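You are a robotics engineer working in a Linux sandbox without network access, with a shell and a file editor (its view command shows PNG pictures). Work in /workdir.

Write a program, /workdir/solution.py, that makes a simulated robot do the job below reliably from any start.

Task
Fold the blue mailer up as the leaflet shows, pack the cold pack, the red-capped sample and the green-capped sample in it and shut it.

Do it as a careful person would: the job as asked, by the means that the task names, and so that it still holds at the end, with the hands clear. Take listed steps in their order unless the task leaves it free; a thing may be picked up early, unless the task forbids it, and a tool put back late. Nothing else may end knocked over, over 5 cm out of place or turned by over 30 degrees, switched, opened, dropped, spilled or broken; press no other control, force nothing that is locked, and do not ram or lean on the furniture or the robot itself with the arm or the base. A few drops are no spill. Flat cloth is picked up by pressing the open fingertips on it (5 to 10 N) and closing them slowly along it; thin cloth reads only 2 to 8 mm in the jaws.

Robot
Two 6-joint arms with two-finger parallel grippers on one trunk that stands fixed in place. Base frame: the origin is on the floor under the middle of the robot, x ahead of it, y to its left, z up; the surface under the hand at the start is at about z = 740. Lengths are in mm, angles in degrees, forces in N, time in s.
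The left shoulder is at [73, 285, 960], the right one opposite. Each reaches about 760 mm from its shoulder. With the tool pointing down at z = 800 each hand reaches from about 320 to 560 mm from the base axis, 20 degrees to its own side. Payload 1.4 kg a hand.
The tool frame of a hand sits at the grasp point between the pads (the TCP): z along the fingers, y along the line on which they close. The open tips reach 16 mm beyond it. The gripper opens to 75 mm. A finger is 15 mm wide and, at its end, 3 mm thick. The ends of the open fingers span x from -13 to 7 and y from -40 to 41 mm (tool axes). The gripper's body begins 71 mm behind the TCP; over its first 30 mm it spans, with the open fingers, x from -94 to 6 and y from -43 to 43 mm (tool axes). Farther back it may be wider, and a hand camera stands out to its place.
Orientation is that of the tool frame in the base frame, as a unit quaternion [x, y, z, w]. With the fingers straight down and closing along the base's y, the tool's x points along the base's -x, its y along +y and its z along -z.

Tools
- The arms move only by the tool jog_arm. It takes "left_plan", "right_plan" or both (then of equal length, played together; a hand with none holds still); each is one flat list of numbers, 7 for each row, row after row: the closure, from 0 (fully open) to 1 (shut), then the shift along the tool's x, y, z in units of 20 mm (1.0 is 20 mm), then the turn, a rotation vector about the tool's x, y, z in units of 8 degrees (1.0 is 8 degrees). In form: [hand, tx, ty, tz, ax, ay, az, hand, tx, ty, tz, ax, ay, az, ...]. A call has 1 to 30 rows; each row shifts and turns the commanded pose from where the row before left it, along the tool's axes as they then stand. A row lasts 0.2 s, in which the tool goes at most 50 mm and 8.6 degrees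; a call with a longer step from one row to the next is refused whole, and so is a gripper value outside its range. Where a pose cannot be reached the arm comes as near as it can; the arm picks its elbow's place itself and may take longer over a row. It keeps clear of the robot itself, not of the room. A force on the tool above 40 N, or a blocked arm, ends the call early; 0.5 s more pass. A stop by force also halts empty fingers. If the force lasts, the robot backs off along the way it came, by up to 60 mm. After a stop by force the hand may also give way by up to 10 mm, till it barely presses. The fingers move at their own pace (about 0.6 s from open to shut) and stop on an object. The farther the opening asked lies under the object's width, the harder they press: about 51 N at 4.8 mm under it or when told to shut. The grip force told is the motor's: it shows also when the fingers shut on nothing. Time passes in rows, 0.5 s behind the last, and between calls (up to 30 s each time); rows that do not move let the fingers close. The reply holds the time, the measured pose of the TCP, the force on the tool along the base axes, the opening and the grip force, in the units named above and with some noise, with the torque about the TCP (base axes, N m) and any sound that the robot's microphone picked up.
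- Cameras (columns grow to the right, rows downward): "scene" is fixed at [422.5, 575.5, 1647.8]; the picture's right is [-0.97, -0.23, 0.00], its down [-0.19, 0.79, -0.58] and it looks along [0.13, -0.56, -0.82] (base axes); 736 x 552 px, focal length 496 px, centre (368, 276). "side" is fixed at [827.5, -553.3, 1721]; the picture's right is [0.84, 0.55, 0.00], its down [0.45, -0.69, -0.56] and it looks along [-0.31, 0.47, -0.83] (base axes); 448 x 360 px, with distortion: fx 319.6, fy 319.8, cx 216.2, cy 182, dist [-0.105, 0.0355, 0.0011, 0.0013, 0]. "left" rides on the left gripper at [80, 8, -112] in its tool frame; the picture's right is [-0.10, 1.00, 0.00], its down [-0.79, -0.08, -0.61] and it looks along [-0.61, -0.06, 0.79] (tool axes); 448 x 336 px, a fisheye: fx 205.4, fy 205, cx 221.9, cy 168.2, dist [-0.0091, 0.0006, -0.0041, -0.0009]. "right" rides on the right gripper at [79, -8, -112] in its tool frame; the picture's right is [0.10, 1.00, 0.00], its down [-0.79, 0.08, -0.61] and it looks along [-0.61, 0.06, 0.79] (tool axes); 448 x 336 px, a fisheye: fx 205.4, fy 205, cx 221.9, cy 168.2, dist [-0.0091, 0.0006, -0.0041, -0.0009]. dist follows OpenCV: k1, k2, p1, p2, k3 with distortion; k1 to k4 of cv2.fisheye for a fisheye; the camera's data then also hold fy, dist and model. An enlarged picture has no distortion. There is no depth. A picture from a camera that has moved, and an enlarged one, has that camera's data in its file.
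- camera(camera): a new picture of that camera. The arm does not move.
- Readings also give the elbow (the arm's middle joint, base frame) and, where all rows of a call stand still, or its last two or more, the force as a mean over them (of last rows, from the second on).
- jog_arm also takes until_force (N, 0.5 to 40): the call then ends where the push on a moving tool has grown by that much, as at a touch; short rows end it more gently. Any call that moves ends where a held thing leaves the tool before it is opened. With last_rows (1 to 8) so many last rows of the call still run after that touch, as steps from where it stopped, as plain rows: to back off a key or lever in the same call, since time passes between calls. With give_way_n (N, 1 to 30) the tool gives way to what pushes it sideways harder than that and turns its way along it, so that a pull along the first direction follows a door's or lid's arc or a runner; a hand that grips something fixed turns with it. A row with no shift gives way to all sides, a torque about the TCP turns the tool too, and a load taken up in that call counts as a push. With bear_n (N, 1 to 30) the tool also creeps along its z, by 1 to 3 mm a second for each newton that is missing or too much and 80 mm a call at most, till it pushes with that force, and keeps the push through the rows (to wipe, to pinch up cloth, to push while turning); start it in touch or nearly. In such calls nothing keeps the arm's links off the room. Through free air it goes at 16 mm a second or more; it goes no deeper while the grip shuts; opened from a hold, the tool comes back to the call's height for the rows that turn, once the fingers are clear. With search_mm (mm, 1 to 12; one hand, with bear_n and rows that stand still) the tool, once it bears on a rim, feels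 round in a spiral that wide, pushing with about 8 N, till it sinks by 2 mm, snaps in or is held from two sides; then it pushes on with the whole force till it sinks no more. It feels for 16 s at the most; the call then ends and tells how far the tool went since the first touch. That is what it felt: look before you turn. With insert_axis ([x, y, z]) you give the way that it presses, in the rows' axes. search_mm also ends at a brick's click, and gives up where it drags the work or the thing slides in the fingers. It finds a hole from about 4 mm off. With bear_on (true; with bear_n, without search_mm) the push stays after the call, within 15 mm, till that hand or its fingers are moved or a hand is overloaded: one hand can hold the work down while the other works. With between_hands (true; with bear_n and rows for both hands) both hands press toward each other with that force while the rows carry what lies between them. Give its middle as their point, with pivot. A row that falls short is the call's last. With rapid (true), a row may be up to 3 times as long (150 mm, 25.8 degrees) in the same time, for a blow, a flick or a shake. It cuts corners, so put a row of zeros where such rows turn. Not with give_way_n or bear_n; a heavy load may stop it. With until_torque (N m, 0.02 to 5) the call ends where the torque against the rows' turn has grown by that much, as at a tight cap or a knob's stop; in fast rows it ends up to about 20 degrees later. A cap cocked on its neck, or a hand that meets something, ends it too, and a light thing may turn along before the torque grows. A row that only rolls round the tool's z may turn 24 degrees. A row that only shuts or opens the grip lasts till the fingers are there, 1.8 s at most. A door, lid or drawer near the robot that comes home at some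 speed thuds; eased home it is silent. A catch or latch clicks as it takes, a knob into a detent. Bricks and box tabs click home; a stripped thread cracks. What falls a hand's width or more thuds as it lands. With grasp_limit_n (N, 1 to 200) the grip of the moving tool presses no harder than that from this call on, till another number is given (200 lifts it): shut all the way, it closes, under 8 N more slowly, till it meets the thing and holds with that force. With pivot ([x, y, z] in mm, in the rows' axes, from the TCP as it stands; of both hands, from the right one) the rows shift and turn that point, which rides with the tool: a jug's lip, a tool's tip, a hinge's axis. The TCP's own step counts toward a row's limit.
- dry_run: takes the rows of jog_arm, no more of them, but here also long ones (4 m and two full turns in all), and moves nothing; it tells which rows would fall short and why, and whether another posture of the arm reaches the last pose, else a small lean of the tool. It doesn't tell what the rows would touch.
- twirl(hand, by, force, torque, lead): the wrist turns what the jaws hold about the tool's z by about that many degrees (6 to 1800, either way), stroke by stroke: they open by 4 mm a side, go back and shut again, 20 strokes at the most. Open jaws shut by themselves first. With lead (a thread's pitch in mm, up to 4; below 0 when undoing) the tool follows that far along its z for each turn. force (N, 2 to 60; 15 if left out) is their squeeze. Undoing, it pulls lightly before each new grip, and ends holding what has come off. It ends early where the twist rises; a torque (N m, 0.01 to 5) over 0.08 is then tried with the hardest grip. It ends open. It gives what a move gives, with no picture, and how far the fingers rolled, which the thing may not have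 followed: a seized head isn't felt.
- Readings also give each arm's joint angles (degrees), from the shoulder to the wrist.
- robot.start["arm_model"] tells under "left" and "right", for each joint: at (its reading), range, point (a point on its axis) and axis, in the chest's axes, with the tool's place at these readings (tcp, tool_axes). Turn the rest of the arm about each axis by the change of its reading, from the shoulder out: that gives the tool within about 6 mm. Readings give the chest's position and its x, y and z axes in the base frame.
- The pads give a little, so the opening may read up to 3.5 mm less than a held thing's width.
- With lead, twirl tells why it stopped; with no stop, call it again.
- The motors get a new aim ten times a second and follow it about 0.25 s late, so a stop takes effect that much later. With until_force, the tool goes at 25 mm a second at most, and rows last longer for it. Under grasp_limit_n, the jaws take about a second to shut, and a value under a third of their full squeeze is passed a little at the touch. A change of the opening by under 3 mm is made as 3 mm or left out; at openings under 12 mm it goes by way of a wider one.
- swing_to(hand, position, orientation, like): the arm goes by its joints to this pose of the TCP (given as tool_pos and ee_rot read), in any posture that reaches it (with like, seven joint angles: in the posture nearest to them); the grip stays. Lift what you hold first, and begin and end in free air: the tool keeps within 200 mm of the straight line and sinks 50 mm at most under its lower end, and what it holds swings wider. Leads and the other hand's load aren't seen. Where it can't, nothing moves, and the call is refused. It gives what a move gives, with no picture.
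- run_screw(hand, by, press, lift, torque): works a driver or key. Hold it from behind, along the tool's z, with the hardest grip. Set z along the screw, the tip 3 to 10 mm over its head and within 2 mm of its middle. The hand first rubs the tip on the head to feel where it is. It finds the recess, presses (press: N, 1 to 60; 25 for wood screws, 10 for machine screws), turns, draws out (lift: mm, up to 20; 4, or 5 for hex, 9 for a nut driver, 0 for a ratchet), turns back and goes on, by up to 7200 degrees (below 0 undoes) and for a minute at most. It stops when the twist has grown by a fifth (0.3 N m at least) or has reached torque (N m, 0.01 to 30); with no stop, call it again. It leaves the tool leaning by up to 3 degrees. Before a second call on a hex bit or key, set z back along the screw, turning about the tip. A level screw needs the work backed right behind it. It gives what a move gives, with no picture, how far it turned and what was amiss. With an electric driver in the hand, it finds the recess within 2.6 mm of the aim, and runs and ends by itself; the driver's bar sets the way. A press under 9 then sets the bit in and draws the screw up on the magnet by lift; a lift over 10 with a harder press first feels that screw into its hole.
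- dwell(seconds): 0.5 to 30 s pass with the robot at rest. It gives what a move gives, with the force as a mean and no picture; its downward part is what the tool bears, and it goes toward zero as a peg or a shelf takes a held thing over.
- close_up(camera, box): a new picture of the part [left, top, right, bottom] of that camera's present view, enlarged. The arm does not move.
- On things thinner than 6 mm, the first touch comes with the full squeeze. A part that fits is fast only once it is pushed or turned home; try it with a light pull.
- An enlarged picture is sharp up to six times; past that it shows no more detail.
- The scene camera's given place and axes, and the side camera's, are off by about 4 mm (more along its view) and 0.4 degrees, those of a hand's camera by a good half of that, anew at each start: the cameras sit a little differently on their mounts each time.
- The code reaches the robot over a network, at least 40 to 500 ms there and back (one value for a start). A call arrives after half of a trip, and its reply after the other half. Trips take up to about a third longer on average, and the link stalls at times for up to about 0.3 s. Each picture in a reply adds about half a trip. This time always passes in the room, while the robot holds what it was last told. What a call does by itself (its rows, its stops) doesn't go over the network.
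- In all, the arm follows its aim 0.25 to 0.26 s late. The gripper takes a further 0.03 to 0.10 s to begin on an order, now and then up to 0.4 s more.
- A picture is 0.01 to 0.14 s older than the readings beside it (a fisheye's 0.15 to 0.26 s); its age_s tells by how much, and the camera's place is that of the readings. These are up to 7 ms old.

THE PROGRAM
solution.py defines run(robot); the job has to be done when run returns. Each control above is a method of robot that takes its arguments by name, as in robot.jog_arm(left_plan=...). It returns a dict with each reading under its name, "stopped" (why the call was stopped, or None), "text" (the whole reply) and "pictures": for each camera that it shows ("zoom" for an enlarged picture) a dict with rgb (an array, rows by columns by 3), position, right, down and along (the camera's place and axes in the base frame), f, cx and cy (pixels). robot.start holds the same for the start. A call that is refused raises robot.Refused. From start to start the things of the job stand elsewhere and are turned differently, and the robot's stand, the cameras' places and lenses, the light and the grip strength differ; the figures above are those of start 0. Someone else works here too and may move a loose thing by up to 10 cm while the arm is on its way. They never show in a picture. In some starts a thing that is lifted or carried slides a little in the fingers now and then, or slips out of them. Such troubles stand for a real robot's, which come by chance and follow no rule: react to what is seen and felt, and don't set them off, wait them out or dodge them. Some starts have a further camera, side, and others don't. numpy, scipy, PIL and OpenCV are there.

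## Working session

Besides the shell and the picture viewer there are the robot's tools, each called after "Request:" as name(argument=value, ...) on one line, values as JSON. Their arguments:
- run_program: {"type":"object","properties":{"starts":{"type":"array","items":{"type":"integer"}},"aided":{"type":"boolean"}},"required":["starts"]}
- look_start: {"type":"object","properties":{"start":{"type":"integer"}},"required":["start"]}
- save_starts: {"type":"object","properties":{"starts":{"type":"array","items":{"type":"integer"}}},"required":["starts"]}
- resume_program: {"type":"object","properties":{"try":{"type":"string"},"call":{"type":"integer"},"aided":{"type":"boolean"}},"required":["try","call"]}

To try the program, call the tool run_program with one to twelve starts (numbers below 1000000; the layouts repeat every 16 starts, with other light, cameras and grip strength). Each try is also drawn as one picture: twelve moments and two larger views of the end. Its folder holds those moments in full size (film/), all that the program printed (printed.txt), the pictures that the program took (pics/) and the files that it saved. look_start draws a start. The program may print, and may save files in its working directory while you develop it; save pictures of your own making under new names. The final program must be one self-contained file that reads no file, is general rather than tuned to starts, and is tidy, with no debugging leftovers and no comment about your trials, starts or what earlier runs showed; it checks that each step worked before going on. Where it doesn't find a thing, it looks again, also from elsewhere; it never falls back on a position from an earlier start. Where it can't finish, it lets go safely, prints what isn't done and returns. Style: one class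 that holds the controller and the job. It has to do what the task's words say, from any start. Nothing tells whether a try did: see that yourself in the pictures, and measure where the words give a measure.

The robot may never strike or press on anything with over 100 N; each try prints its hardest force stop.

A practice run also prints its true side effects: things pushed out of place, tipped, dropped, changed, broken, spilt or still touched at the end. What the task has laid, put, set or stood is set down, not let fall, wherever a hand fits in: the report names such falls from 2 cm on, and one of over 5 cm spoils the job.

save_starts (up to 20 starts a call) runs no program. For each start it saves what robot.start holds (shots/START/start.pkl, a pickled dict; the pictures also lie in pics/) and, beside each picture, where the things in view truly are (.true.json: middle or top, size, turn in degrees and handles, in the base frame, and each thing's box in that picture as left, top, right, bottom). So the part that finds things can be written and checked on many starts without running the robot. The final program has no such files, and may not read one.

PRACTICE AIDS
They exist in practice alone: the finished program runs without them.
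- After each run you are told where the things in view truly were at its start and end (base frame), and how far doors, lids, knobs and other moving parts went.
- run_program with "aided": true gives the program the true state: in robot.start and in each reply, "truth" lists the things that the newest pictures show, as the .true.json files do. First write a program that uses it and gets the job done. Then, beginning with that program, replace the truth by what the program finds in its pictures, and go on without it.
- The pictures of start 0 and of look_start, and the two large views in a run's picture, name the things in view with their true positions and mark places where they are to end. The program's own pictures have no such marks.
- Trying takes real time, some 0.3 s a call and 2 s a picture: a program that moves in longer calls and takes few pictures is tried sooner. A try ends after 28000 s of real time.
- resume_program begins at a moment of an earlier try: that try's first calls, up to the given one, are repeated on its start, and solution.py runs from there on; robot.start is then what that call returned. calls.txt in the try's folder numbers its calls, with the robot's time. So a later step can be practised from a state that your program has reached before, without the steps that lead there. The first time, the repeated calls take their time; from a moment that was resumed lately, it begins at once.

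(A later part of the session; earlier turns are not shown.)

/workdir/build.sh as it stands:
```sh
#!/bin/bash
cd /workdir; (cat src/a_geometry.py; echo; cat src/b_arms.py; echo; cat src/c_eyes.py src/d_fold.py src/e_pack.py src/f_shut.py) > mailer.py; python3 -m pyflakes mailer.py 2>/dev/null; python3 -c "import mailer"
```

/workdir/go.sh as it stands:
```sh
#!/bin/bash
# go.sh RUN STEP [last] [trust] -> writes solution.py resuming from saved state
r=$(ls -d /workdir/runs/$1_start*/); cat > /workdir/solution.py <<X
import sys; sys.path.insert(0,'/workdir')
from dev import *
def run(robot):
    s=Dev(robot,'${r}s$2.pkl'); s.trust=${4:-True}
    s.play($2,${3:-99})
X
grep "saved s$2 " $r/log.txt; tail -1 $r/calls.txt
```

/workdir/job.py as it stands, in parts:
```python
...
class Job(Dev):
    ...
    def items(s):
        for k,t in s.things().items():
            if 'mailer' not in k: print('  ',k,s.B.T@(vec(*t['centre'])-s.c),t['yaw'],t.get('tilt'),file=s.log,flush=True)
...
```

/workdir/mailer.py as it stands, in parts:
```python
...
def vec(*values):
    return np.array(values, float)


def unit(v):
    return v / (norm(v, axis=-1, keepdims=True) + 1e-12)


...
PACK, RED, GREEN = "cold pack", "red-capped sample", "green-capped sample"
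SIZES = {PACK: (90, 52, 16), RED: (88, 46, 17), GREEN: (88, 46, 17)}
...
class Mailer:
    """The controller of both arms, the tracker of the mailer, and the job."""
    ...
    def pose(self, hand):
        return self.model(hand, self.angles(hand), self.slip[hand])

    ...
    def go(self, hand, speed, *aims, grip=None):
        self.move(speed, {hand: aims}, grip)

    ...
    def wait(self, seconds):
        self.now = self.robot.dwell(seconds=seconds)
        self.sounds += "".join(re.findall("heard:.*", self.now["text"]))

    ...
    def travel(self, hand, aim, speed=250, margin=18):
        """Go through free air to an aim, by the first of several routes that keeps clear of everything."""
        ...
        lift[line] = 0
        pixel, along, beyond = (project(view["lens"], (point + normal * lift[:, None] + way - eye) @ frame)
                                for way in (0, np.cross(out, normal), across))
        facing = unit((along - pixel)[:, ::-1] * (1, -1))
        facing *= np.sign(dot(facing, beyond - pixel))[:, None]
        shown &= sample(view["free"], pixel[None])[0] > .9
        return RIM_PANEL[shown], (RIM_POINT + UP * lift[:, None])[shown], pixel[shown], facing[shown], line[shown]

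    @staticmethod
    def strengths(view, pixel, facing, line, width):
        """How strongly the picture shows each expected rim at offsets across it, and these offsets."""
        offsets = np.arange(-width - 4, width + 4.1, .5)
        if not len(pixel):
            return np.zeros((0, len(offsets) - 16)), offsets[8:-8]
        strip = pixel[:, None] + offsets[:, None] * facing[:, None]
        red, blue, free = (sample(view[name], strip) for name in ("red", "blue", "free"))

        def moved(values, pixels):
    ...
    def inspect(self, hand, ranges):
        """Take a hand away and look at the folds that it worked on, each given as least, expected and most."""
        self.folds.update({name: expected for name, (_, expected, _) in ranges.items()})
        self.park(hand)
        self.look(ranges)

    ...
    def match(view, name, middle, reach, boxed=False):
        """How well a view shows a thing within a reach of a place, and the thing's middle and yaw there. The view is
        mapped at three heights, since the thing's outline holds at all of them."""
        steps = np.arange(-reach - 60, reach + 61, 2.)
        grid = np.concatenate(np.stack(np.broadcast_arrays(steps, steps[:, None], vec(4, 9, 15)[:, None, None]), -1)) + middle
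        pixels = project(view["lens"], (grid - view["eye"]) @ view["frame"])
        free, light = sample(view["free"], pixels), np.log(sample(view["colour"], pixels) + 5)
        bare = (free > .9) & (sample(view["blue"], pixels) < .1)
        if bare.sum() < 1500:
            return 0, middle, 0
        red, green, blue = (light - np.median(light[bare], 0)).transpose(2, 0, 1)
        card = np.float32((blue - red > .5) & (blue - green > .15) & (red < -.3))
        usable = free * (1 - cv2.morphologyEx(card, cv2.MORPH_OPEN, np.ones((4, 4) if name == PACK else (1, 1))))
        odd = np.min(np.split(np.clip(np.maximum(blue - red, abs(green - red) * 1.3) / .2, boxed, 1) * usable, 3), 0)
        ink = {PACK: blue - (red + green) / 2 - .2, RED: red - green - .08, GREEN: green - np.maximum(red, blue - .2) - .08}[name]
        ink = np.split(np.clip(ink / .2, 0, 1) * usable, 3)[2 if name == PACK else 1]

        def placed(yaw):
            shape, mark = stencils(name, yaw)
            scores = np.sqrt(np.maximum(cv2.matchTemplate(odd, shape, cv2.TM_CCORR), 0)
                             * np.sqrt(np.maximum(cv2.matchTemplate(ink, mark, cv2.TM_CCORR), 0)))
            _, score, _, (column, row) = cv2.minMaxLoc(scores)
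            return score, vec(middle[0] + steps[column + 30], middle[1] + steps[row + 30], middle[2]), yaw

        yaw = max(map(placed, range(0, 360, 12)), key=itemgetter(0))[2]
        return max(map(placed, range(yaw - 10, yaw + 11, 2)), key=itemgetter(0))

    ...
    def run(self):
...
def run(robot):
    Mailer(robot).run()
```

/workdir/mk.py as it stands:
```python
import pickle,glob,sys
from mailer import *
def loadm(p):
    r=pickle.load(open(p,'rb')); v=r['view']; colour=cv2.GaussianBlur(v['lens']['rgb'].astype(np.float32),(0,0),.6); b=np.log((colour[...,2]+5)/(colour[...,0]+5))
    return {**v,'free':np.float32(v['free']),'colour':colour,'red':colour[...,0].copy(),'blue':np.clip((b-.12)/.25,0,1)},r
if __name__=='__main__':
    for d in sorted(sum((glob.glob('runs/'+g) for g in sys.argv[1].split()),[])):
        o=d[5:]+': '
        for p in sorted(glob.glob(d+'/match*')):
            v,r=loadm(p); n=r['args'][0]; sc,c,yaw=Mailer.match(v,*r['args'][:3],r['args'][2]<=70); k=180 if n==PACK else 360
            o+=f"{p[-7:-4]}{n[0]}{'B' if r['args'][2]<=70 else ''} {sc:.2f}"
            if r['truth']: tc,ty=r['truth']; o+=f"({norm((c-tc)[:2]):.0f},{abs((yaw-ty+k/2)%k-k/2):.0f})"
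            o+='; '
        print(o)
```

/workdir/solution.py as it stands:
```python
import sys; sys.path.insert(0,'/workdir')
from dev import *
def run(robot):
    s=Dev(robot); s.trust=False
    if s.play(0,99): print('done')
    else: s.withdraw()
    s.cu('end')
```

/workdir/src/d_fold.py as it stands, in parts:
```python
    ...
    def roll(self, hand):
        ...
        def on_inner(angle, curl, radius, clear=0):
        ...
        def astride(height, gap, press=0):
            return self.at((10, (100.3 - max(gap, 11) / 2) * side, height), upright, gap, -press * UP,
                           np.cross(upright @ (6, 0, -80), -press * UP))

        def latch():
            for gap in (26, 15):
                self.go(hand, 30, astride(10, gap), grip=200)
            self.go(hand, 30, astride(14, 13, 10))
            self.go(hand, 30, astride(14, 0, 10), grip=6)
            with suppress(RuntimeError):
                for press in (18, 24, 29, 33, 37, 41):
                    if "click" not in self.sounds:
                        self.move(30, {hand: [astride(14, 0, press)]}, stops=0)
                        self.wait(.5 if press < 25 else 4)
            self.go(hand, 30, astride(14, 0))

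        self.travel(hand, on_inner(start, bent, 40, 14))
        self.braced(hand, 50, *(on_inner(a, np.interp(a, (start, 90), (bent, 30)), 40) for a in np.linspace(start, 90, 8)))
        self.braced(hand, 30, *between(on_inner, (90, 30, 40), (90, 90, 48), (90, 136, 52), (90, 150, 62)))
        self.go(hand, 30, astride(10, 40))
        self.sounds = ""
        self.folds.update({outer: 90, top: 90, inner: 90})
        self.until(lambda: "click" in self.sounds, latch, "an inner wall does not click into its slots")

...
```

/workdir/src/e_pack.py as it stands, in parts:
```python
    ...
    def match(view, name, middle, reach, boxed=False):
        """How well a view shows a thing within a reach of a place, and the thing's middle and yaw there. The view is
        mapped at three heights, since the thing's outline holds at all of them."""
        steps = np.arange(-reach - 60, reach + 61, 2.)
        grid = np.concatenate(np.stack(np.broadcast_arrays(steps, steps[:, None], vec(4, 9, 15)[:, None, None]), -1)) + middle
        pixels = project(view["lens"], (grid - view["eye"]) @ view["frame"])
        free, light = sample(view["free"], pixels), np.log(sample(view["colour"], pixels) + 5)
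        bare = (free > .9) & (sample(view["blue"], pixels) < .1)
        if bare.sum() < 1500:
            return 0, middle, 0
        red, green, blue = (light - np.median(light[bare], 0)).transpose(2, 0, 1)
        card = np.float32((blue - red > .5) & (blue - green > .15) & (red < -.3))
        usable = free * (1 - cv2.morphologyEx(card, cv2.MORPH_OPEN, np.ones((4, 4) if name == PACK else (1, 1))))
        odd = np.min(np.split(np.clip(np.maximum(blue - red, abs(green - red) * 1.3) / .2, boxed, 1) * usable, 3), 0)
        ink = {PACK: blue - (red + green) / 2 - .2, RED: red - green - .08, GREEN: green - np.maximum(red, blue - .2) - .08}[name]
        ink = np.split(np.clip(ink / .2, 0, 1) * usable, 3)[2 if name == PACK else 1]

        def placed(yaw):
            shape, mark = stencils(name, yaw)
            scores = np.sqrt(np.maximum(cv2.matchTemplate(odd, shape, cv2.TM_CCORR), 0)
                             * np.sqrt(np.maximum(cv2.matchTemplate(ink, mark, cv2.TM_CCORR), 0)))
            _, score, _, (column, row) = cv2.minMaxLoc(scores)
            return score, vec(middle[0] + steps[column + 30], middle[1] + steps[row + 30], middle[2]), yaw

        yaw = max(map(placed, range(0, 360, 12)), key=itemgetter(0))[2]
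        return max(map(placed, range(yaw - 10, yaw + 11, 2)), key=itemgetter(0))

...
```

View /tmp/a.png

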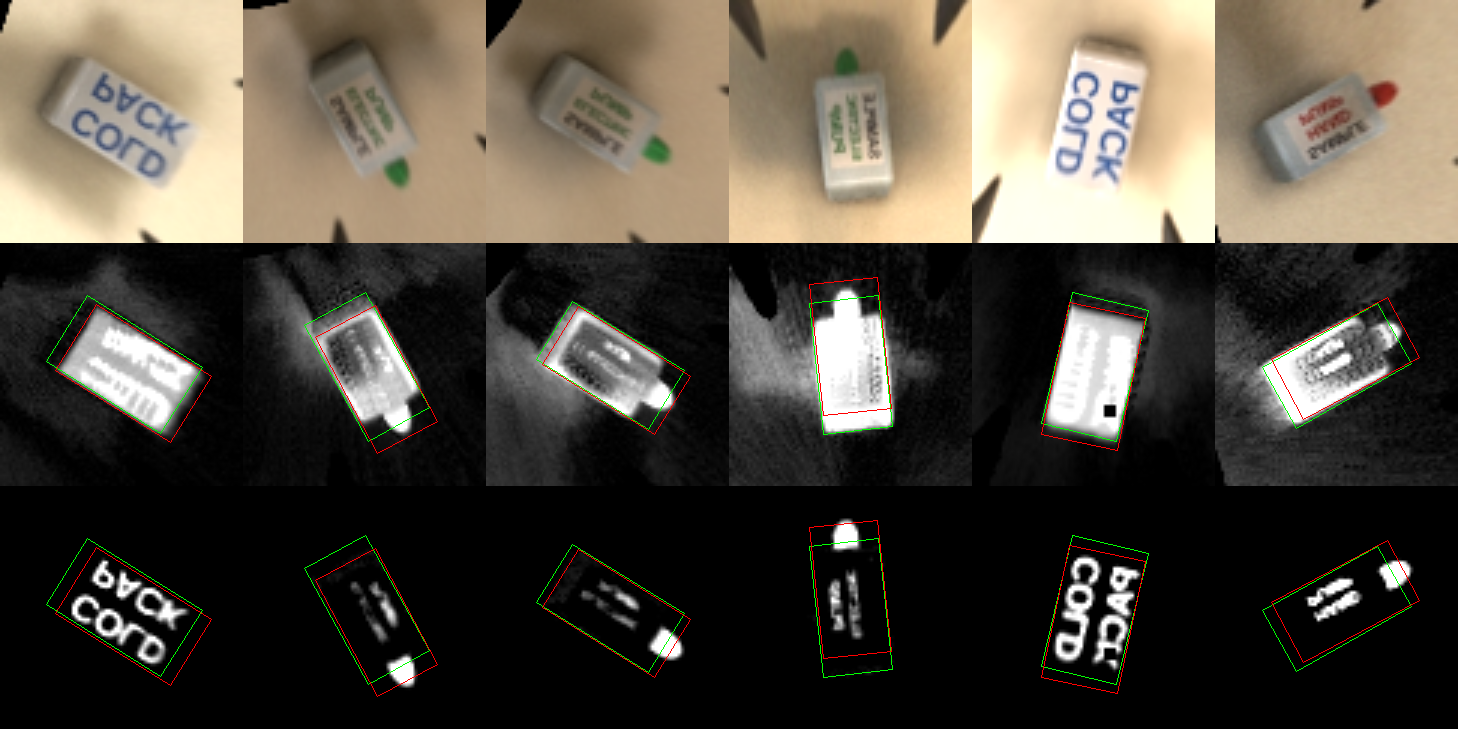

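```bash
cd /workdir && cat > u10.py <<'E'
from mk import *
import mailer,inspect,textwrap
src=textwrap.dedent(inspect.getsource(Mailer.match)).replace('@staticmethod\n','')
D=[loadm(p) for p in sorted(glob.glob('runs/08[89]*/match*'))]
D=[(v,r) for v,r in D if r['truth'] and r['got'][0]>.58 and norm(r['truth'][0]-r['args'][1])<r['args'][2]]
for hs,inkx,sat in [('4, 9, 15','[2]',1),('7, 12, 17','[2]',1),('7, 12, 17','MIN',1),('7, 12, 17','MIN',.5),('5, 11, 17','MIN',.5),('9, 13, 17','MIN',.6)]:
    s=src.replace('4, 9, 15',hs).replace('np.split(np.clip(ink / .2, 0, 1) * usable, 3)[2 if name == PACK else 1]','np.min(np.split(np.clip(ink / .2, 0, 1) * usable, 3)[2 if name==PACK else 1:], 0)' if inkx=='MIN' else 'np.split(np.clip(ink / .2, 0, 1) * usable, 3)[2]')
    s=s.replace('np.maximum(cv2.matchTemplate(ink, mark, cv2.TM_CCORR), 0)',f'np.clip(cv2.matchTemplate(ink, mark, cv2.TM_CCORR)/{sat}, 0,1)')
    g=dict(mailer.__dict__); exec(s,g); R={70:[],110:[],170:[]}
    for v,r in D:
        n,mid,reach=r['args']; sc,c,yaw=g['match'](v,n,r['truth'][0]*(1,1,0)+mid*(0,0,1),60,reach<=70); d=c-r['truth'][0]; k=180 if n==PACK else 360
        R[reach].append((sc,d[:2]@unit((c-v['eye'])[:2]),norm(d[:2]),abs((yaw-r['truth'][1]+k/2)%k-k/2)))
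    print(hs,inkx,sat,' | '.join(f"{k}: min {a[:,0].min():.2f} bias {a[:,1].mean():.1f} rms {np.sqrt((a[:,2]**2).mean()):.1f} max {a[:,2].max():.0f} yaw {a[:,3].max():.0f}" for k,a in ((k,np.array(a)) for k,a in R.items())))
E
python3 u10.py
```

```text
4, 9, 15 [2] 1 70: min 0.76 bias 0.6 rms 2.3 max 4 yaw 2 | 110: min 0.60 bias 0.9 rms 4.4 max 8 yaw 2 | 170: min 0.62 bias 0.2 rms 3.9 max 14 yaw 2
7, 12, 17 [2] 1 70: min 0.75 bias -0.1 rms 2.4 max 4 yaw 3 | 110: min 0.59 bias -1.9 rms 4.0 max 8 yaw 2 | 170: min 0.62 bias -0.4 rms 4.0 max 14 yaw 2
7, 12, 17 MIN 1 70: min 0.75 bias 0.1 rms 2.5 max 4 yaw 3 | 110: min 0.57 bias -1.0 rms 4.5 max 8 yaw 2 | 170: min 0.62 bias -0.2 rms 3.9 max 14 yaw 2
7, 12, 17 MIN 0.5 70: min 0.84 bias -0.1 rms 2.4 max 4 yaw 2 | 110: min 0.64 bias -1.2 rms 4.3 max 8 yaw 2 | 170: min 0.73 bias -0.1 rms 3.9 max 14 yaw 2
5, 11, 17 MIN 0.5 70: min 0.85 bias -0.1 rms 2.4 max 4 yaw 2 | 110: min 0.63 bias -0.7 rms 3.8 max 6 yaw 2 | 170: min 0.73 bias -0.1 rms 3.9 max 14 yaw 2
9, 13, 17 MIN 0.6 70: min 0.83 bias -0.2 rms 2.5 max 4 yaw 2 | 110: min 0.64 bias -1.8 rms 5.1 max 10 yaw 2 | 170: min 0.70 bias -0.3 rms 3.7 max 12 yaw 2
```

```bash
cd /workdir && python3 - <<'E'
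def sub(p,a,b):
    s=open(p).read(); assert s.count(a)==1,(p,a,s.count(a)); open(p,'w').write(s.replace(a,b))
sub('src/e_pack.py','vec(4, 9, 15)','vec(5, 11, 17)')
sub('src/e_pack.py','np.split(np.clip(ink / .2, 0, 1) * usable, 3)[2 if name == PACK else 1]','np.min(np.split(np.clip(ink / .2, 0, 1) * usable, 3)[2 if name == PACK else 1:], 0)')
sub('src/e_pack.py','np.sqrt(np.maximum(cv2.matchTemplate(ink, mark, cv2.TM_CCORR), 0)))','np.sqrt(np.clip(cv2.matchTemplate(ink, mark, cv2.TM_CCORR) / .55, 0, 1)))')
E
./build.sh; python3 - <<'E'
from mk import *
o=[]
for p in sorted(glob.glob('runs/08[89]*/match*')):
    v,r=loadm(p); n,mid,reach=r['args']
    if not r['truth'] or r['got'][0]<.58: continue
    for k in SIZES:
        if k!=n:
            sc,c,y=Mailer.match(v,k,r['truth'][0]*(1,1,0)+mid*(0,0,1),16,reach<=70)
            if sc>.4: o.append(f'{p[5:8]}/{p[-7:-4]} {k[0]} on {n[0]}{"B"*(reach<=70)} {sc:.2f}')
print(o)
E
python3 mk.py '089*0'
```

```text
['088/335 c on rB 0.65', '088/357 c on gB 0.48', '088/357 r on gB 0.52', '089/397 c on rB 0.60', '089/436 r on gB 0.48', '089/404 c on rB 0.59', '089/427 c on gB 0.45', '089/427 r on gB 0.54', '089/384 c on rB 0.62', '089/406 c on gB 0.45', '089/406 r on gB 0.56']
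089_start0: 058c 0.77(2,0); 060r 0.78(0,0); 062g 0.43(34,29); 064g 0.55(7,3); 066g 0.83(2,1); 356c 0.79(3,0); 358c 0.68(4,0); 374cB 0.79(5,1); 379r 0.78(2,0); 381r 0.63(4,2); 397rB 0.94(1,1); 401g 0.77(13,1); 403g 0.65(6,1); 405g 0.68(6,1); 414gB 0.30(218,134); 418g 0.85(8,0); 420g 0.64(1,2); 436gB 0.85(0,1); 440g 0.95(2,1); 442g 0.00(553,15); 444g 0.00(120,93); 446g 0.00(491,15); 448g 0.00(655,15); 450g 0.93(3,1); 
089_start10: 058c 0.79(1,0); 060r 0.52(1,4); 062r 0.77(1,0); 064g 0.80(2,0); 351c 0.79(3,0); 353c 0.83(5,0); 369cB 0.85(4,1); 374r 0.80(2,0); 376r 0.73(2,2); 386r 0.79(2,0); 388r 0.79(3,0); 404rB 0.94(1,1); 408g 0.85(2,0); 410g 0.75(3,0); 427gB 0.86(1,1); 
```

```bash
cd /workdir && for r in 0 10; do awk '/==== 6/,/==== 7/' runs/089_start$r/log.txt | grep -v "wait 0.5" | sed 's/; the commanded pose.*//; s/roll\/latch //; s/stopped in row/stop/' | cut -c1-150; done | head -130
```

```text
567 ==== 6 roll the inner walls
571 roll/travel l[8 207 60] e[-2 0 -2] g31 lo=40
575 roll_sides/roll l[7 94 97] e[-3 -6 1] g61 F[0 -2 -1] r[32 -92 53] e[-1 2 -2] g2 F[0 1 -5] lo=90 lt=10 li=30 box[432 -82 741 1 0]
581 roll_sides/roll l[10 80 22] e[-0 0 2] g41 F[-0 -2 -1] r[33 -92 53] e[-1 1 -1] g2 F[-0 2 -5] lt=13 li=136
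582 roll_sides/roll l[12 81 19] e[2 1 9] g38 lt=14
584 >> stop 2 (left hand): the held thing left the tool
585 l[14 88 19] e[4 0 9] g24 r[33 -93 54] e[-0 0 -1] g2 F[-0 2 -5] lt=35 li=129 box[433 -84 741 1 0]
585 l[14 88 19] e[4 0 9] g24
586 l[15 92 18] e[5 -0 8] g15 lt=48 li=125
588 >> stop 3 (left hand): the held thing left the tool
589 l[12 93 16] e[2 -1 2] g13 F[0 0 -10] r[33 -93 53] e[-0 1 -1] g2 F[-0 2 -5] lt=54 li=121
589 l[12 93 16] e[2 -1 2] g13 F[0 0 -10]
590 l[13 95 16] e[3 1 2] g9 F[0 0 -10] lt=59
592 l[9 97 13] e[-1 2 -1] g8 F[0 0 -18] N[2 -2 21]
594 l[8 99 11] e[-2 4 -3] g8 F[0 0 -24] N[-1 1 25]
596 l[6 100 6] e[-4 6 -8] g8 F[0 0 -29] N[6 -5 29]
601 wait 4 [8.5 2.2] li=119
602 l[4 99 6] e[-6 4 -8] g8 F[0 0 -33] N[3 -2 33]
606 wait 4 [8.5 2.2] lt=61
607 >> stop 2 (left hand): the arm was blocked
608 l[15 94 18] e[5 -1 4] g8 box[435 -84 742 2 0]
609 l[14 89 17] e[4 2 7] g27 lt=58 li=107 box[434 -82 742 1 0]
610 l[13 92 17] e[3 -1 7] g13 lbe=90 lt=61 li=115 box[434 -85 742 2 0]
611 l[12 92 15] e[2 -2 1] g13 F[0 0 -10]
612 l[12 94 15] e[2 -1 1] g9 F[0 0 -10] lt=66
614 l[8 96 12] e[-2 1 -2] g9 F[0 0 -18] N[-0 0 24]
616 l[6 98 6] e[-4 3 -8] g9 F[0 0 -24] N[-1 0 26]
618 l[5 98 5] e[-5 3 -9] g9 F[0 0 -29] N[1 -1 30] li=110
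622 wait 4 [9.2 2.2] lt=75 li=105
624 >> stop 2 (left hand): the arm was blocked
625 l[13 94 16] e[3 -1 2] g9 lt=77 li=104
626 l[13 90 15] e[3 3 5] g27 lt=74
628 l[12 92 16] e[2 -1 6] g14
629 >> heard: click, click
629 l[10 91 13] e[-0 -2 -1] g14 F[0 0 -10] lt=80 li=99
630 l[10 93 13] e[0 -2 -1] g9 F[0 0 -10]
632 l[11 93 14] e[1 -2 0] g9
633 roll_sides l[11 94 14] e[1 -1 0] g9
635 roll_sides/let_go r[1 -92 83] e[0 2 -2] g44 ro=41
639 park/travel r[-3 -284 150] e[-0 1 0] g44 F=88
639 LOOK roll_sides [0.82] d[-1.7 1.1] -0.1 B 88/88 lt 90/82 li 90/98
644 roll/travel r[11 -205 63] e[1 1 -0] g31
647 roll_sides/roll r[6 -96 96] e[-4 4 0] g61 F[0 2 -1] l[12 89 15] e[-1 -6 1] g9 F[-0 -1 0] rfe=90 ro=90 rt=11 ri=33 box[430 -91 742 2 0]
653 roll_sides/roll r[10 -82 22] e[0 -3 2] g42 F[0 2 -1] l[12 89 15] e[-1 -6 1] g9 F[0 -2 0] rt=14 ri=134 box[429 -89 741 1 0]
654 roll_sides/roll r[16 -87 20] e[6 -7 10] g37 rt=19 ri=137
655 r[18 -90 21] e[8 -3 11] g26 rt=30 ri=133
656 >> stop 1 (right hand): the held thing left the tool
658 l[13 91 15] e[-0 -4 1] g9 F[0 -2 0] r[19 -95 20] e[9 -2 10] g14 rt=51 ri=123
658 r[19 -95 20] e[9 -2 10] g14
660 >> stop 4 (right hand): the held thing left the tool
661 l[13 91 15] e[-0 -4 1] g9 F[0 -2 0] r[18 -96 18] e[8 -2 4] g12 F[0 0 -10] rt=56 ri=122 box[431 -88 742 2 0]
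661 r[18 -96 18] e[8 -2 4] g12 F[0 0 -10]
662 r[18 -98 18] e[8 -3 4] g9 F[0 0 -10] rt=59
664 r[15 -98 15] e[5 -3 1] g9 F[0 0 -18] N[2 0 18] ri=120
666 r[13 -99 13] e[3 -4 -1] g9 F[0 0 -24] N[2 2 23] rt=61
668 r[10 -99 8] e[-0 -4 -6] g9 F[0 0 -29] N[2 2 25]
673 wait 4 [8.9 9.2] rt=64 ri=116
674 r[9 -99 7] e[-1 -5 -7] g9 F[0 0 -33] N[4 2 27]
678 wait 4 [8.9 9.2] rt=68 ri=112
680 >> stop 2 (right hand): the arm was blocked
681 r[18 -96 18] e[8 -2 4] g9
682 r[18 -89 17] e[8 -2 7] g27 rt=73 ri=92
683 >> stop 1 (right hand): the held thing left the tool
685 l[13 95 15] e[0 4 -1] g9 r[21 -91 18] e[11 1 8] g15 rt=68 ri=106 box[430 -85 742 3 0]
685 r[21 -91 18] e[11 1 8] g15
687 r[19 -92 17] e[9 2 3] g13 F[0 0 -10] ri=109
688 r[19 -93 17] e[9 2 3] g10 F[0 0 -10]
689 r[16 -94 14] e[6 1 0] g10 F[0 0 -18] N[2 0 18]
692 r[13 -94 12] e[3 1 -2] g10 F[0 0 -24] N[2 0 22]
694 r[11 -94 8] e[1 0 -6] g10 F[0 0 -29] N[2 1 24]
698 wait 4 [8.9 10.4]
699 r[10 -95 7] e[-0 0 -7] g10 F[0 0 -33] N[2 1 28]
704 wait 4 [8.9 10.0]
705 r[9 -94 5] e[-1 1 -9] g10 F[0 0 -37] N[4 1 31]
709 >> heard: click, click
709 wait 4 [8.9 8.9] rt=84 ri=96
713 r[19 -94 17] e[9 1 3] g9
717 roll_sides/let_go l[-51 91 108] e[0 -2 2] g30
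720 roll_sides/let_go r[-54 -95 101] e[-1 -0 -3] g30 box[429 -87 741 3 0]
723 park/travel l[7 285 153] e[1 0 3] g30
726 park/travel r[-5 -284 146] e[0 1 -4] g30
726 LOOK roll_sides [0.92] d[-0.7 -0.1] -0.1 F 88/89? B 89/89? lt 89/80 li 90/99 rt 89/83 ri 90/96
726 saved s7 352
726 ==== 7 pack the three things
698 ==== 6 roll the inner walls
705 roll/travel r[10 -205 64] e[0 0 -0] g29
709 roll_sides/roll r[8 -96 99] e[-2 4 4] g61 F[0 2 -1] l[33 93 54] e[-2 1 -1] g2 F[0 -1 -5] ro=90 rt=13 ri=24
715 roll_sides/roll r[10 -78 25] e[-0 1 5] g43 F[0 2 -1] l[33 93 54] e[-3 0 -1] g2 F[-0 -2 -5] rt=21 ri=125
716 roll_sides/roll r[12 -80 19] e[2 1 9] g40 rfe=90 ri=129
718 >> stop 2 (right hand): the held thing left the tool
720 l[33 94 54] e[-2 2 -1] g2 F[-0 -2 -5] r[14 -86 19] e[4 2 9] g26 rt=33 box[415 66 741 -2 0]
720 r[14 -86 19] e[4 2 9] g26
722 >> stop 1 (right hand): the held thing left the tool
724 l[33 94 54] e[-2 1 -1] g2 F[-0 -2 -5] r[15 -91 19] e[5 2 9] g14 rt=51 ri=124
724 r[15 -91 19] e[5 2 9] g14
726 r[13 -94 16] e[3 -0 2] g13 F[0 0 -10] rbe=90 rt=58 ri=118 box[415 64 741 -2 0]
727 r[13 -96 16] e[3 -1 2] g9 F[0 0 -10] rt=62
729 r[11 -97 14] e[1 -2 -0] g9 F[0 0 -18] N[1 2 19]
732 r[8 -99 11] e[-2 -4 -3] g9 F[0 0 -24] N[0 2 23]
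735 r[6 -101 6] e[-4 -6 -8] g9 F[0 0 -29] N[-0 4 26]
740 wait 4 [2.0 8.6]
742 r[6 -101 5] e[-4 -6 -9] g9 F[0 0 -33] N[1 3 30]
746 wait 4 [2.0 8.6]
748 r[5 -101 4] e[-5 -6 -10] g9 F[0 0 -37] N[1 6 34]
753 wait 4 [2.0 8.6] rt=65 ri=115
754 >> stop 2 (right hand): the arm was blocked
756 r[13 -96 16] e[3 -2 2] g9
757 r[14 -89 16] e[4 -2 6] g26 rt=67 ri=99
759 >> stop 1 (right hand): the held thing left the tool
760 l[35 94 54] e[0 2 -0] g2 r[15 -94 16] e[5 -1 6] g14 rt=69 ri=107
760 r[15 -94 16] e[5 -1 6] g14
762 r[13 -95 15] e[3 -1 1] g11 F[0 0 -10] ri=110
764 r[13 -95 15] e[3 -1 1] g9 F[0 0 -10] rt=71
766 r[12 -97 13] e[2 -2 -1] g9 F[0 0 -18] N[1 2 18]
768 r[8 -98 10] e[-2 -3 -4] g9 F[0 0 -24] N[1 2 24]
772 r[7 -101 5] e[-3 -6 -9] g9 F[0 0 -29] N[0 1 26]
777 wait 4 [2.0 8.6]
778 r[6 -100 4] e[-4 -5 -10] g9 F[0 0 -33] N[-2 -2 29]
783 wait 4 [2.0 8.6] ri=108
784 r[5 -101 3] e[-5 -6 -11] g9 F[0 0 -37] N[2 4 34]
789 wait 4 [2.0 8.6]
791 >> stop 2 (right hand): the arm was blocked
792 r[13 -96 15] e[3 -1 1] g9
794 r[14 -90 15] e[4 -3 5] g26 rt=73 ri=94
795 r[15 -91 16] e[5 2 6] g15 rt=69 ri=108 box[417 65 742 -2 0]
797 r[14 -93 14] e[4 1 0] g12 F[0 0 -10]
798 r[14 -95 14] e[4 0 0] g9 F[0 0 -10]
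800 r[11 -97 10] e[1 -2 -4] g9 F[0 0 -18] N[-0 0 21] rt=76 ri=104
804 >> heard: click, click
804 r[10 -98 8] e[-0 -3 -6] g9 F[0 0 -24] N[2 4 26] rt=80 ri=100
```

```bash
cd /workdir && python3 - <<'E'
s=open('src/d_fold.py').read()
old=s[s.index("        def latch():"):s.index("        self.travel(hand, on_inner(start, bent, 40, 14))")]
new='''        def latch():
            for gap in (26, 14):
                self.go(hand, 30, astride(10, gap), grip=200)
            for press in (20, 26, 31):
                for gap in (13, 7, 12):
                    self.go(hand, 30, astride(14, gap, press))
                self.wait(3)
            self.go(hand, 30, astride(14, 12))

'''
open('src/d_fold.py','w').write(s.replace(old,new))
E
./build.sh; sed -i 's/ls -d \/workdir\/runs\/$1_start\*\//ls -d \/workdir\/runs\/$1*\//' go.sh; ./go.sh 089_start10 6 6 False
cat > sh.sh <<'E'
#!/bin/bash
# sh.sh [K] : compact log of the last run(s)
for r in $(ls -d /workdir/runs/${R:-[0-9]}*/ | tail -${1:-1}); do echo $r; sed 's/; the commanded pose.*//; s/roll\/latch //; s/stopped in row/stop/; s/the held thing left the tool/left/' $r/log.txt | awk -v a=${A:-0} -v b=${B:-99999} '$1>=a&&$1<=b' | cut -c1-${W:-170}; done
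E
chmod +x sh.sh
```

```text
698 saved s6 269
485 1222.7 s close_up
```

Request:
resume_program(try="089_start10", call=269, aided=true)

```text
start 10: the program ran to its end; ended at 833 s after 52 calls; force stops 0; side effects: none; picture: runs/090_start10/film.png
truly, at the start (base frame, mm): blue mailer middle [349.0, 61.0, 741.0], turned -90.0 degrees; cold pack middle [339.0, 470.0, 748.0], turned 175.0 degrees; blue mailer inside top [353.0, 61.0, 743.0], turned -90.0 degrees; red-capped sample middle [285.0, -261.0, 748.0], turned -137.0 degrees; green-capped sample middle [402.0, -340.0, 748.0], turned -95.0 degrees; blue mailer right inner wall middle [349.0, -153.0, 741.0], turned to 0.0 degrees (shut 90.0, open 0.0); blue mailer right wall top middle [349.0, -114.0, 741.0], turned to 0.0 degrees (shut 90.0, open 0.0); blue mailer left front ear middle [252.0, 184.0, 741.0], turned to -0.0 degrees (shut 90.0, open 0.0); blue mailer left outer wall middle [349.0, 196.0, 741.0], turned to 0.0 degrees (shut 90.0, open 0.0); blue mailer right outer wall middle [349.0, -74.0, 741.0], turned to 0.0 degrees (shut 90.0, open 0.0); blue mailer front wall middle [251.0, 61.0, 741.0], turned to 0.0 degrees (shut 90.0, open 0.0); blue mailer right front ear middle [252.0, -62.0, 741.0], turned to -0.0 degrees (shut 90.0, open 0.0); blue mailer left wall top middle [349.0, 236.0, 741.0], turned to 0.0 degrees (shut 90.0, open 0.0); blue mailer left inner wall middle [349.0, 275.0, 741.0], turned to 0.0 degrees (shut 90.0, open 0.0); blue mailer left back ear middle [446.0, 184.0, 741.0], turned to 0.0 degrees (shut 90.0, open 0.0); blue mailer right back ear middle [446.0, -61.0, 741.0], turned to 0.0 degrees (shut 90.0, open 0.0)
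truly, at the end (base frame, mm): blue mailer middle [420.0, 73.0, 741.0], turned -93.0 degrees; cold pack middle [339.0, 470.0, 748.0], turned 175.0 degrees; blue mailer inside top [424.0, 72.0, 743.0], turned -93.0 degrees; red-capped sample middle [285.0, -261.0, 748.0], turned -137.0 degrees; green-capped sample middle [402.0, -340.0, 748.0], turned -95.0 degrees; blue mailer left lid wing middle [488.0, 184.0, 875.0], turned to 0.1 degrees (shut 90.0, open 0.0); blue mailer right lid wing middle [477.0, -45.0, 875.0], turned to 0.7 degrees (shut 90.0, open 0.0); blue mailer left wall top middle [425.0, 168.0, 814.0], turned to 90.6 degrees (shut 90.0, open 0.0); blue mailer right wall top middle [416.0, -23.0, 815.0], turned to 88.2 degrees (shut 90.0, open 0.0); blue mailer left outer wall middle [425.0, 171.0, 778.0], turned to 89.6 degrees (shut 90.0, open 0.0); blue mailer left front ear middle [390.0, 169.0, 777.0], turned to 89.5 degrees (shut 90.0, open 0.0); blue mailer left inner wall middle [424.0, 164.0, 778.0], turned to 88.9 degrees (shut 90.0, open 0.0); blue mailer left back ear middle [459.0, 166.0, 777.0], turned to 89.5 degrees (shut 90.0, open 0.0); blue mailer right outer wall middle [416.0, -26.0, 778.0], turned to 89.6 degrees (shut 90.0, open 0.0); blue mailer right back ear middle [450.0, -24.0, 777.0], turned to 89.5 degrees (shut 90.0, open 0.0); blue mailer right inner wall middle [416.0, -19.0, 779.0], turned to 91.2 degrees (shut 90.0, open 0.0)
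truly, parts that move: blue mailer right inner wall turns from 90 (shut) to 0 (open) degrees: 0 at the start, -4.2 to 130.4 on the way, 91.2 at the end; blue mailer right wall top turns from 90 (shut) to 0 (open) degrees: 0 at the start, 0 to 91.1 on the way, 88.2 at the end; blue mailer left front ear turns from 90 (shut) to 0 (open) degrees: -0 at the start, -25.2 to 156.4 on the way, 89.5 at the end; blue mailer left outer wall turns from 90 (shut) to 0 (open) degrees: 0 at the start, 0 to 90.3 on the way, 89.6 at the end; blue mailer right outer wall turns from 90 (shut) to 0 (open) degrees: 0 at the start, 0 to 90.4 on the way, 89.6 at the end; blue mailer front wall turns from 90 (shut) to 0 (open) degrees: 0 at the start, 0 to 144.8 on the way, 89.4 at the end; blue mailer right front ear turns from 90 (shut) to 0 (open) degrees: -0 at the start, -22.6 to 158.8 on the way, 89.5 at the end; blue mailer left wall top turns from 90 (shut) to 0 (open) degrees: 0 at the start, -1.2 to 99.3 on the way, 90.6 at the end
```

```bash
cd /workdir; A=714 ./sh.sh
```

```text
/workdir/runs/090_start10/
715 roll_sides/roll r[8 -78 25] e[-2 2 5] g42 F[0 2 -1] l[33 93 54] e[-3 1 -1] g2 F[-0 -2 -5] rfe=89 rt=20 ri=127 box[415 66 741 -3 0]
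716 roll_sides/roll r[11 -80 19] e[1 1 9] g40 ro=90 ri=130
718 r[13 -84 19] e[3 3 9] g27 rbe=90 rt=32
719 >> stop 1 (right hand): left
721 l[34 95 54] e[-2 2 -1] g2 F[-0 -2 -5] r[15 -91 18] e[5 2 8] g14 rt=53 ri=121
721 r[15 -91 18] e[5 2 8] g14
724 r[10 -94 12] e[0 -1 -2] g14 F[0 0 -20] N[1 3 19] rt=64 ri=112
726 r[10 -96 12] e[0 -1 -2] g9 F[0 0 -20] N[0 2 19] rt=67
728 r[11 -95 12] e[1 -1 -2] g12 F[0 0 -20] N[-0 0 18] rt=70 ri=108
732 wait 3 [2.0 11.8]
733 r[8 -97 10] e[-2 -3 -4] g12 F[0 0 -26] N[3 2 23]
735 r[8 -98 9] e[-2 -3 -5] g9 F[0 0 -26] N[-1 1 24] rt=71
737 >> heard: click, click
737 r[8 -98 9] e[-2 -3 -5] g11 F[0 0 -26] N[1 2 23] rt=81 ri=99
741 wait 3 [2.0 11.4] rt=83
742 r[6 -100 3] e[-4 -6 -11] g11 F[0 0 -31] N[3 5 25] rt=86 ri=94
744 r[6 -99 5] e[-4 -5 -9] g9 F[0 0 -31] N[1 4 26] rt=88 ri=92
745 r[6 -101 3] e[-4 -6 -11] g12 F[0 0 -31] N[1 2 26] rt=91 ri=89 box[416 64 741 -2 0]
749 wait 3 [2.0 11.8]
753 r[14 -96 15] e[4 -1 1] g12
754 roll_sides r[14 -96 15] e[4 -1 1] g12
757 roll_sides/let_go l[1 95 83] e[-1 2 -1] g44
762 park/travel l[-17 286 150] e[0 2 -0] g44 F=88
762 LOOK roll_sides [0.80] d[-0.7 -0.9] 0.1 B 87/88 li 14/8
768 roll/travel l[10 207 64] e[-0 1 0] g31
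772 roll_sides/roll l[7 101 93] e[-3 1 -3] g61 F[0 -2 -1] r[13 -86 17] e[4 7 3] g12 F[-0 1 0] lfe=90 lo=90 lt=12 li=31 box[418 71 743 -3 1]
778 roll_sides/roll l[12 81 23] e[2 1 3] g41 F[-0 -2 -1] r[11 -90 16] e[2 3 2] g12 F[-0 2 0] lt=99 li=49 rt=90 box[417 66 742 -3 0]
780 roll_sides/roll l[15 83 16] e[5 3 6] g39 li=55
782 >> stop 2 (left hand): left
783 l[17 88 17] e[7 1 7] g25 r[12 -92 16] e[3 1 2] g12 F[-0 2 0] lt=88 li=78 box[419 65 741 -3 0]
783 l[17 88 17] e[7 1 7] g25
786 >> stop 1 (left hand): left
787 l[18 93 18] e[8 -0 8] g12 r[12 -92 16] e[3 0 2] g12 F[-0 2 0] lt=70 li=107 ri=91
787 l[18 93 18] e[8 -0 8] g12
789 l[12 95 14] e[2 1 0] g12 F[0 0 -20] N[3 -0 19]
790 l[13 96 14] e[3 1 0] g9 F[0 0 -20] N[0 0 19] li=110 box[421 63 742 -2 0]
792 l[14 95 15] e[4 1 1] g12 F[0 0 -20] N[1 -1 21] B=86
796 wait 3 [11.6 12.1]
798 l[10 96 12] e[0 2 -2] g12 F[0 0 -26] N[1 0 24]
800 l[10 96 12] e[0 2 -2] g9 F[0 0 -26] N[2 1 25] lt=72 li=108
801 >> heard: click, click
801 l[10 97 10] e[-0 2 -4] g12 F[0 0 -26] N[-0 -0 25] B=89 lt=90 li=89 box[420 65 742 -2 0]
805 wait 3 [11.9 12.1]
806 l[7 98 7] e[-3 4 -7] g12 F[0 0 -31] N[3 1 27]
807 l[7 99 6] e[-3 4 -8] g9 F[0 0 -31] N[2 1 26]
809 l[7 98 6] e[-3 4 -8] g12 F[0 0 -31] N[2 -0 26]
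813 wait 3 [11.8 12.1]
816 l[16 96 15] e[6 2 1] g12
821 roll_sides/let_go l[-53 96 103] e[-0 2 -1] g30 box[420 72 741 -3 0]
825 roll_sides/let_go r[-55 -93 102] e[-0 -0 -2] g30
828 park/travel r[17 -283 148] e[1 1 -2] g30
832 park/travel l[-16 287 150] e[-0 2 0] g30
832 LOOK roll_sides [0.90] d[-0.4 -0.0] -0.1 F 89/89? B 90/89? lfe 84/90
832 saved s7 321
```

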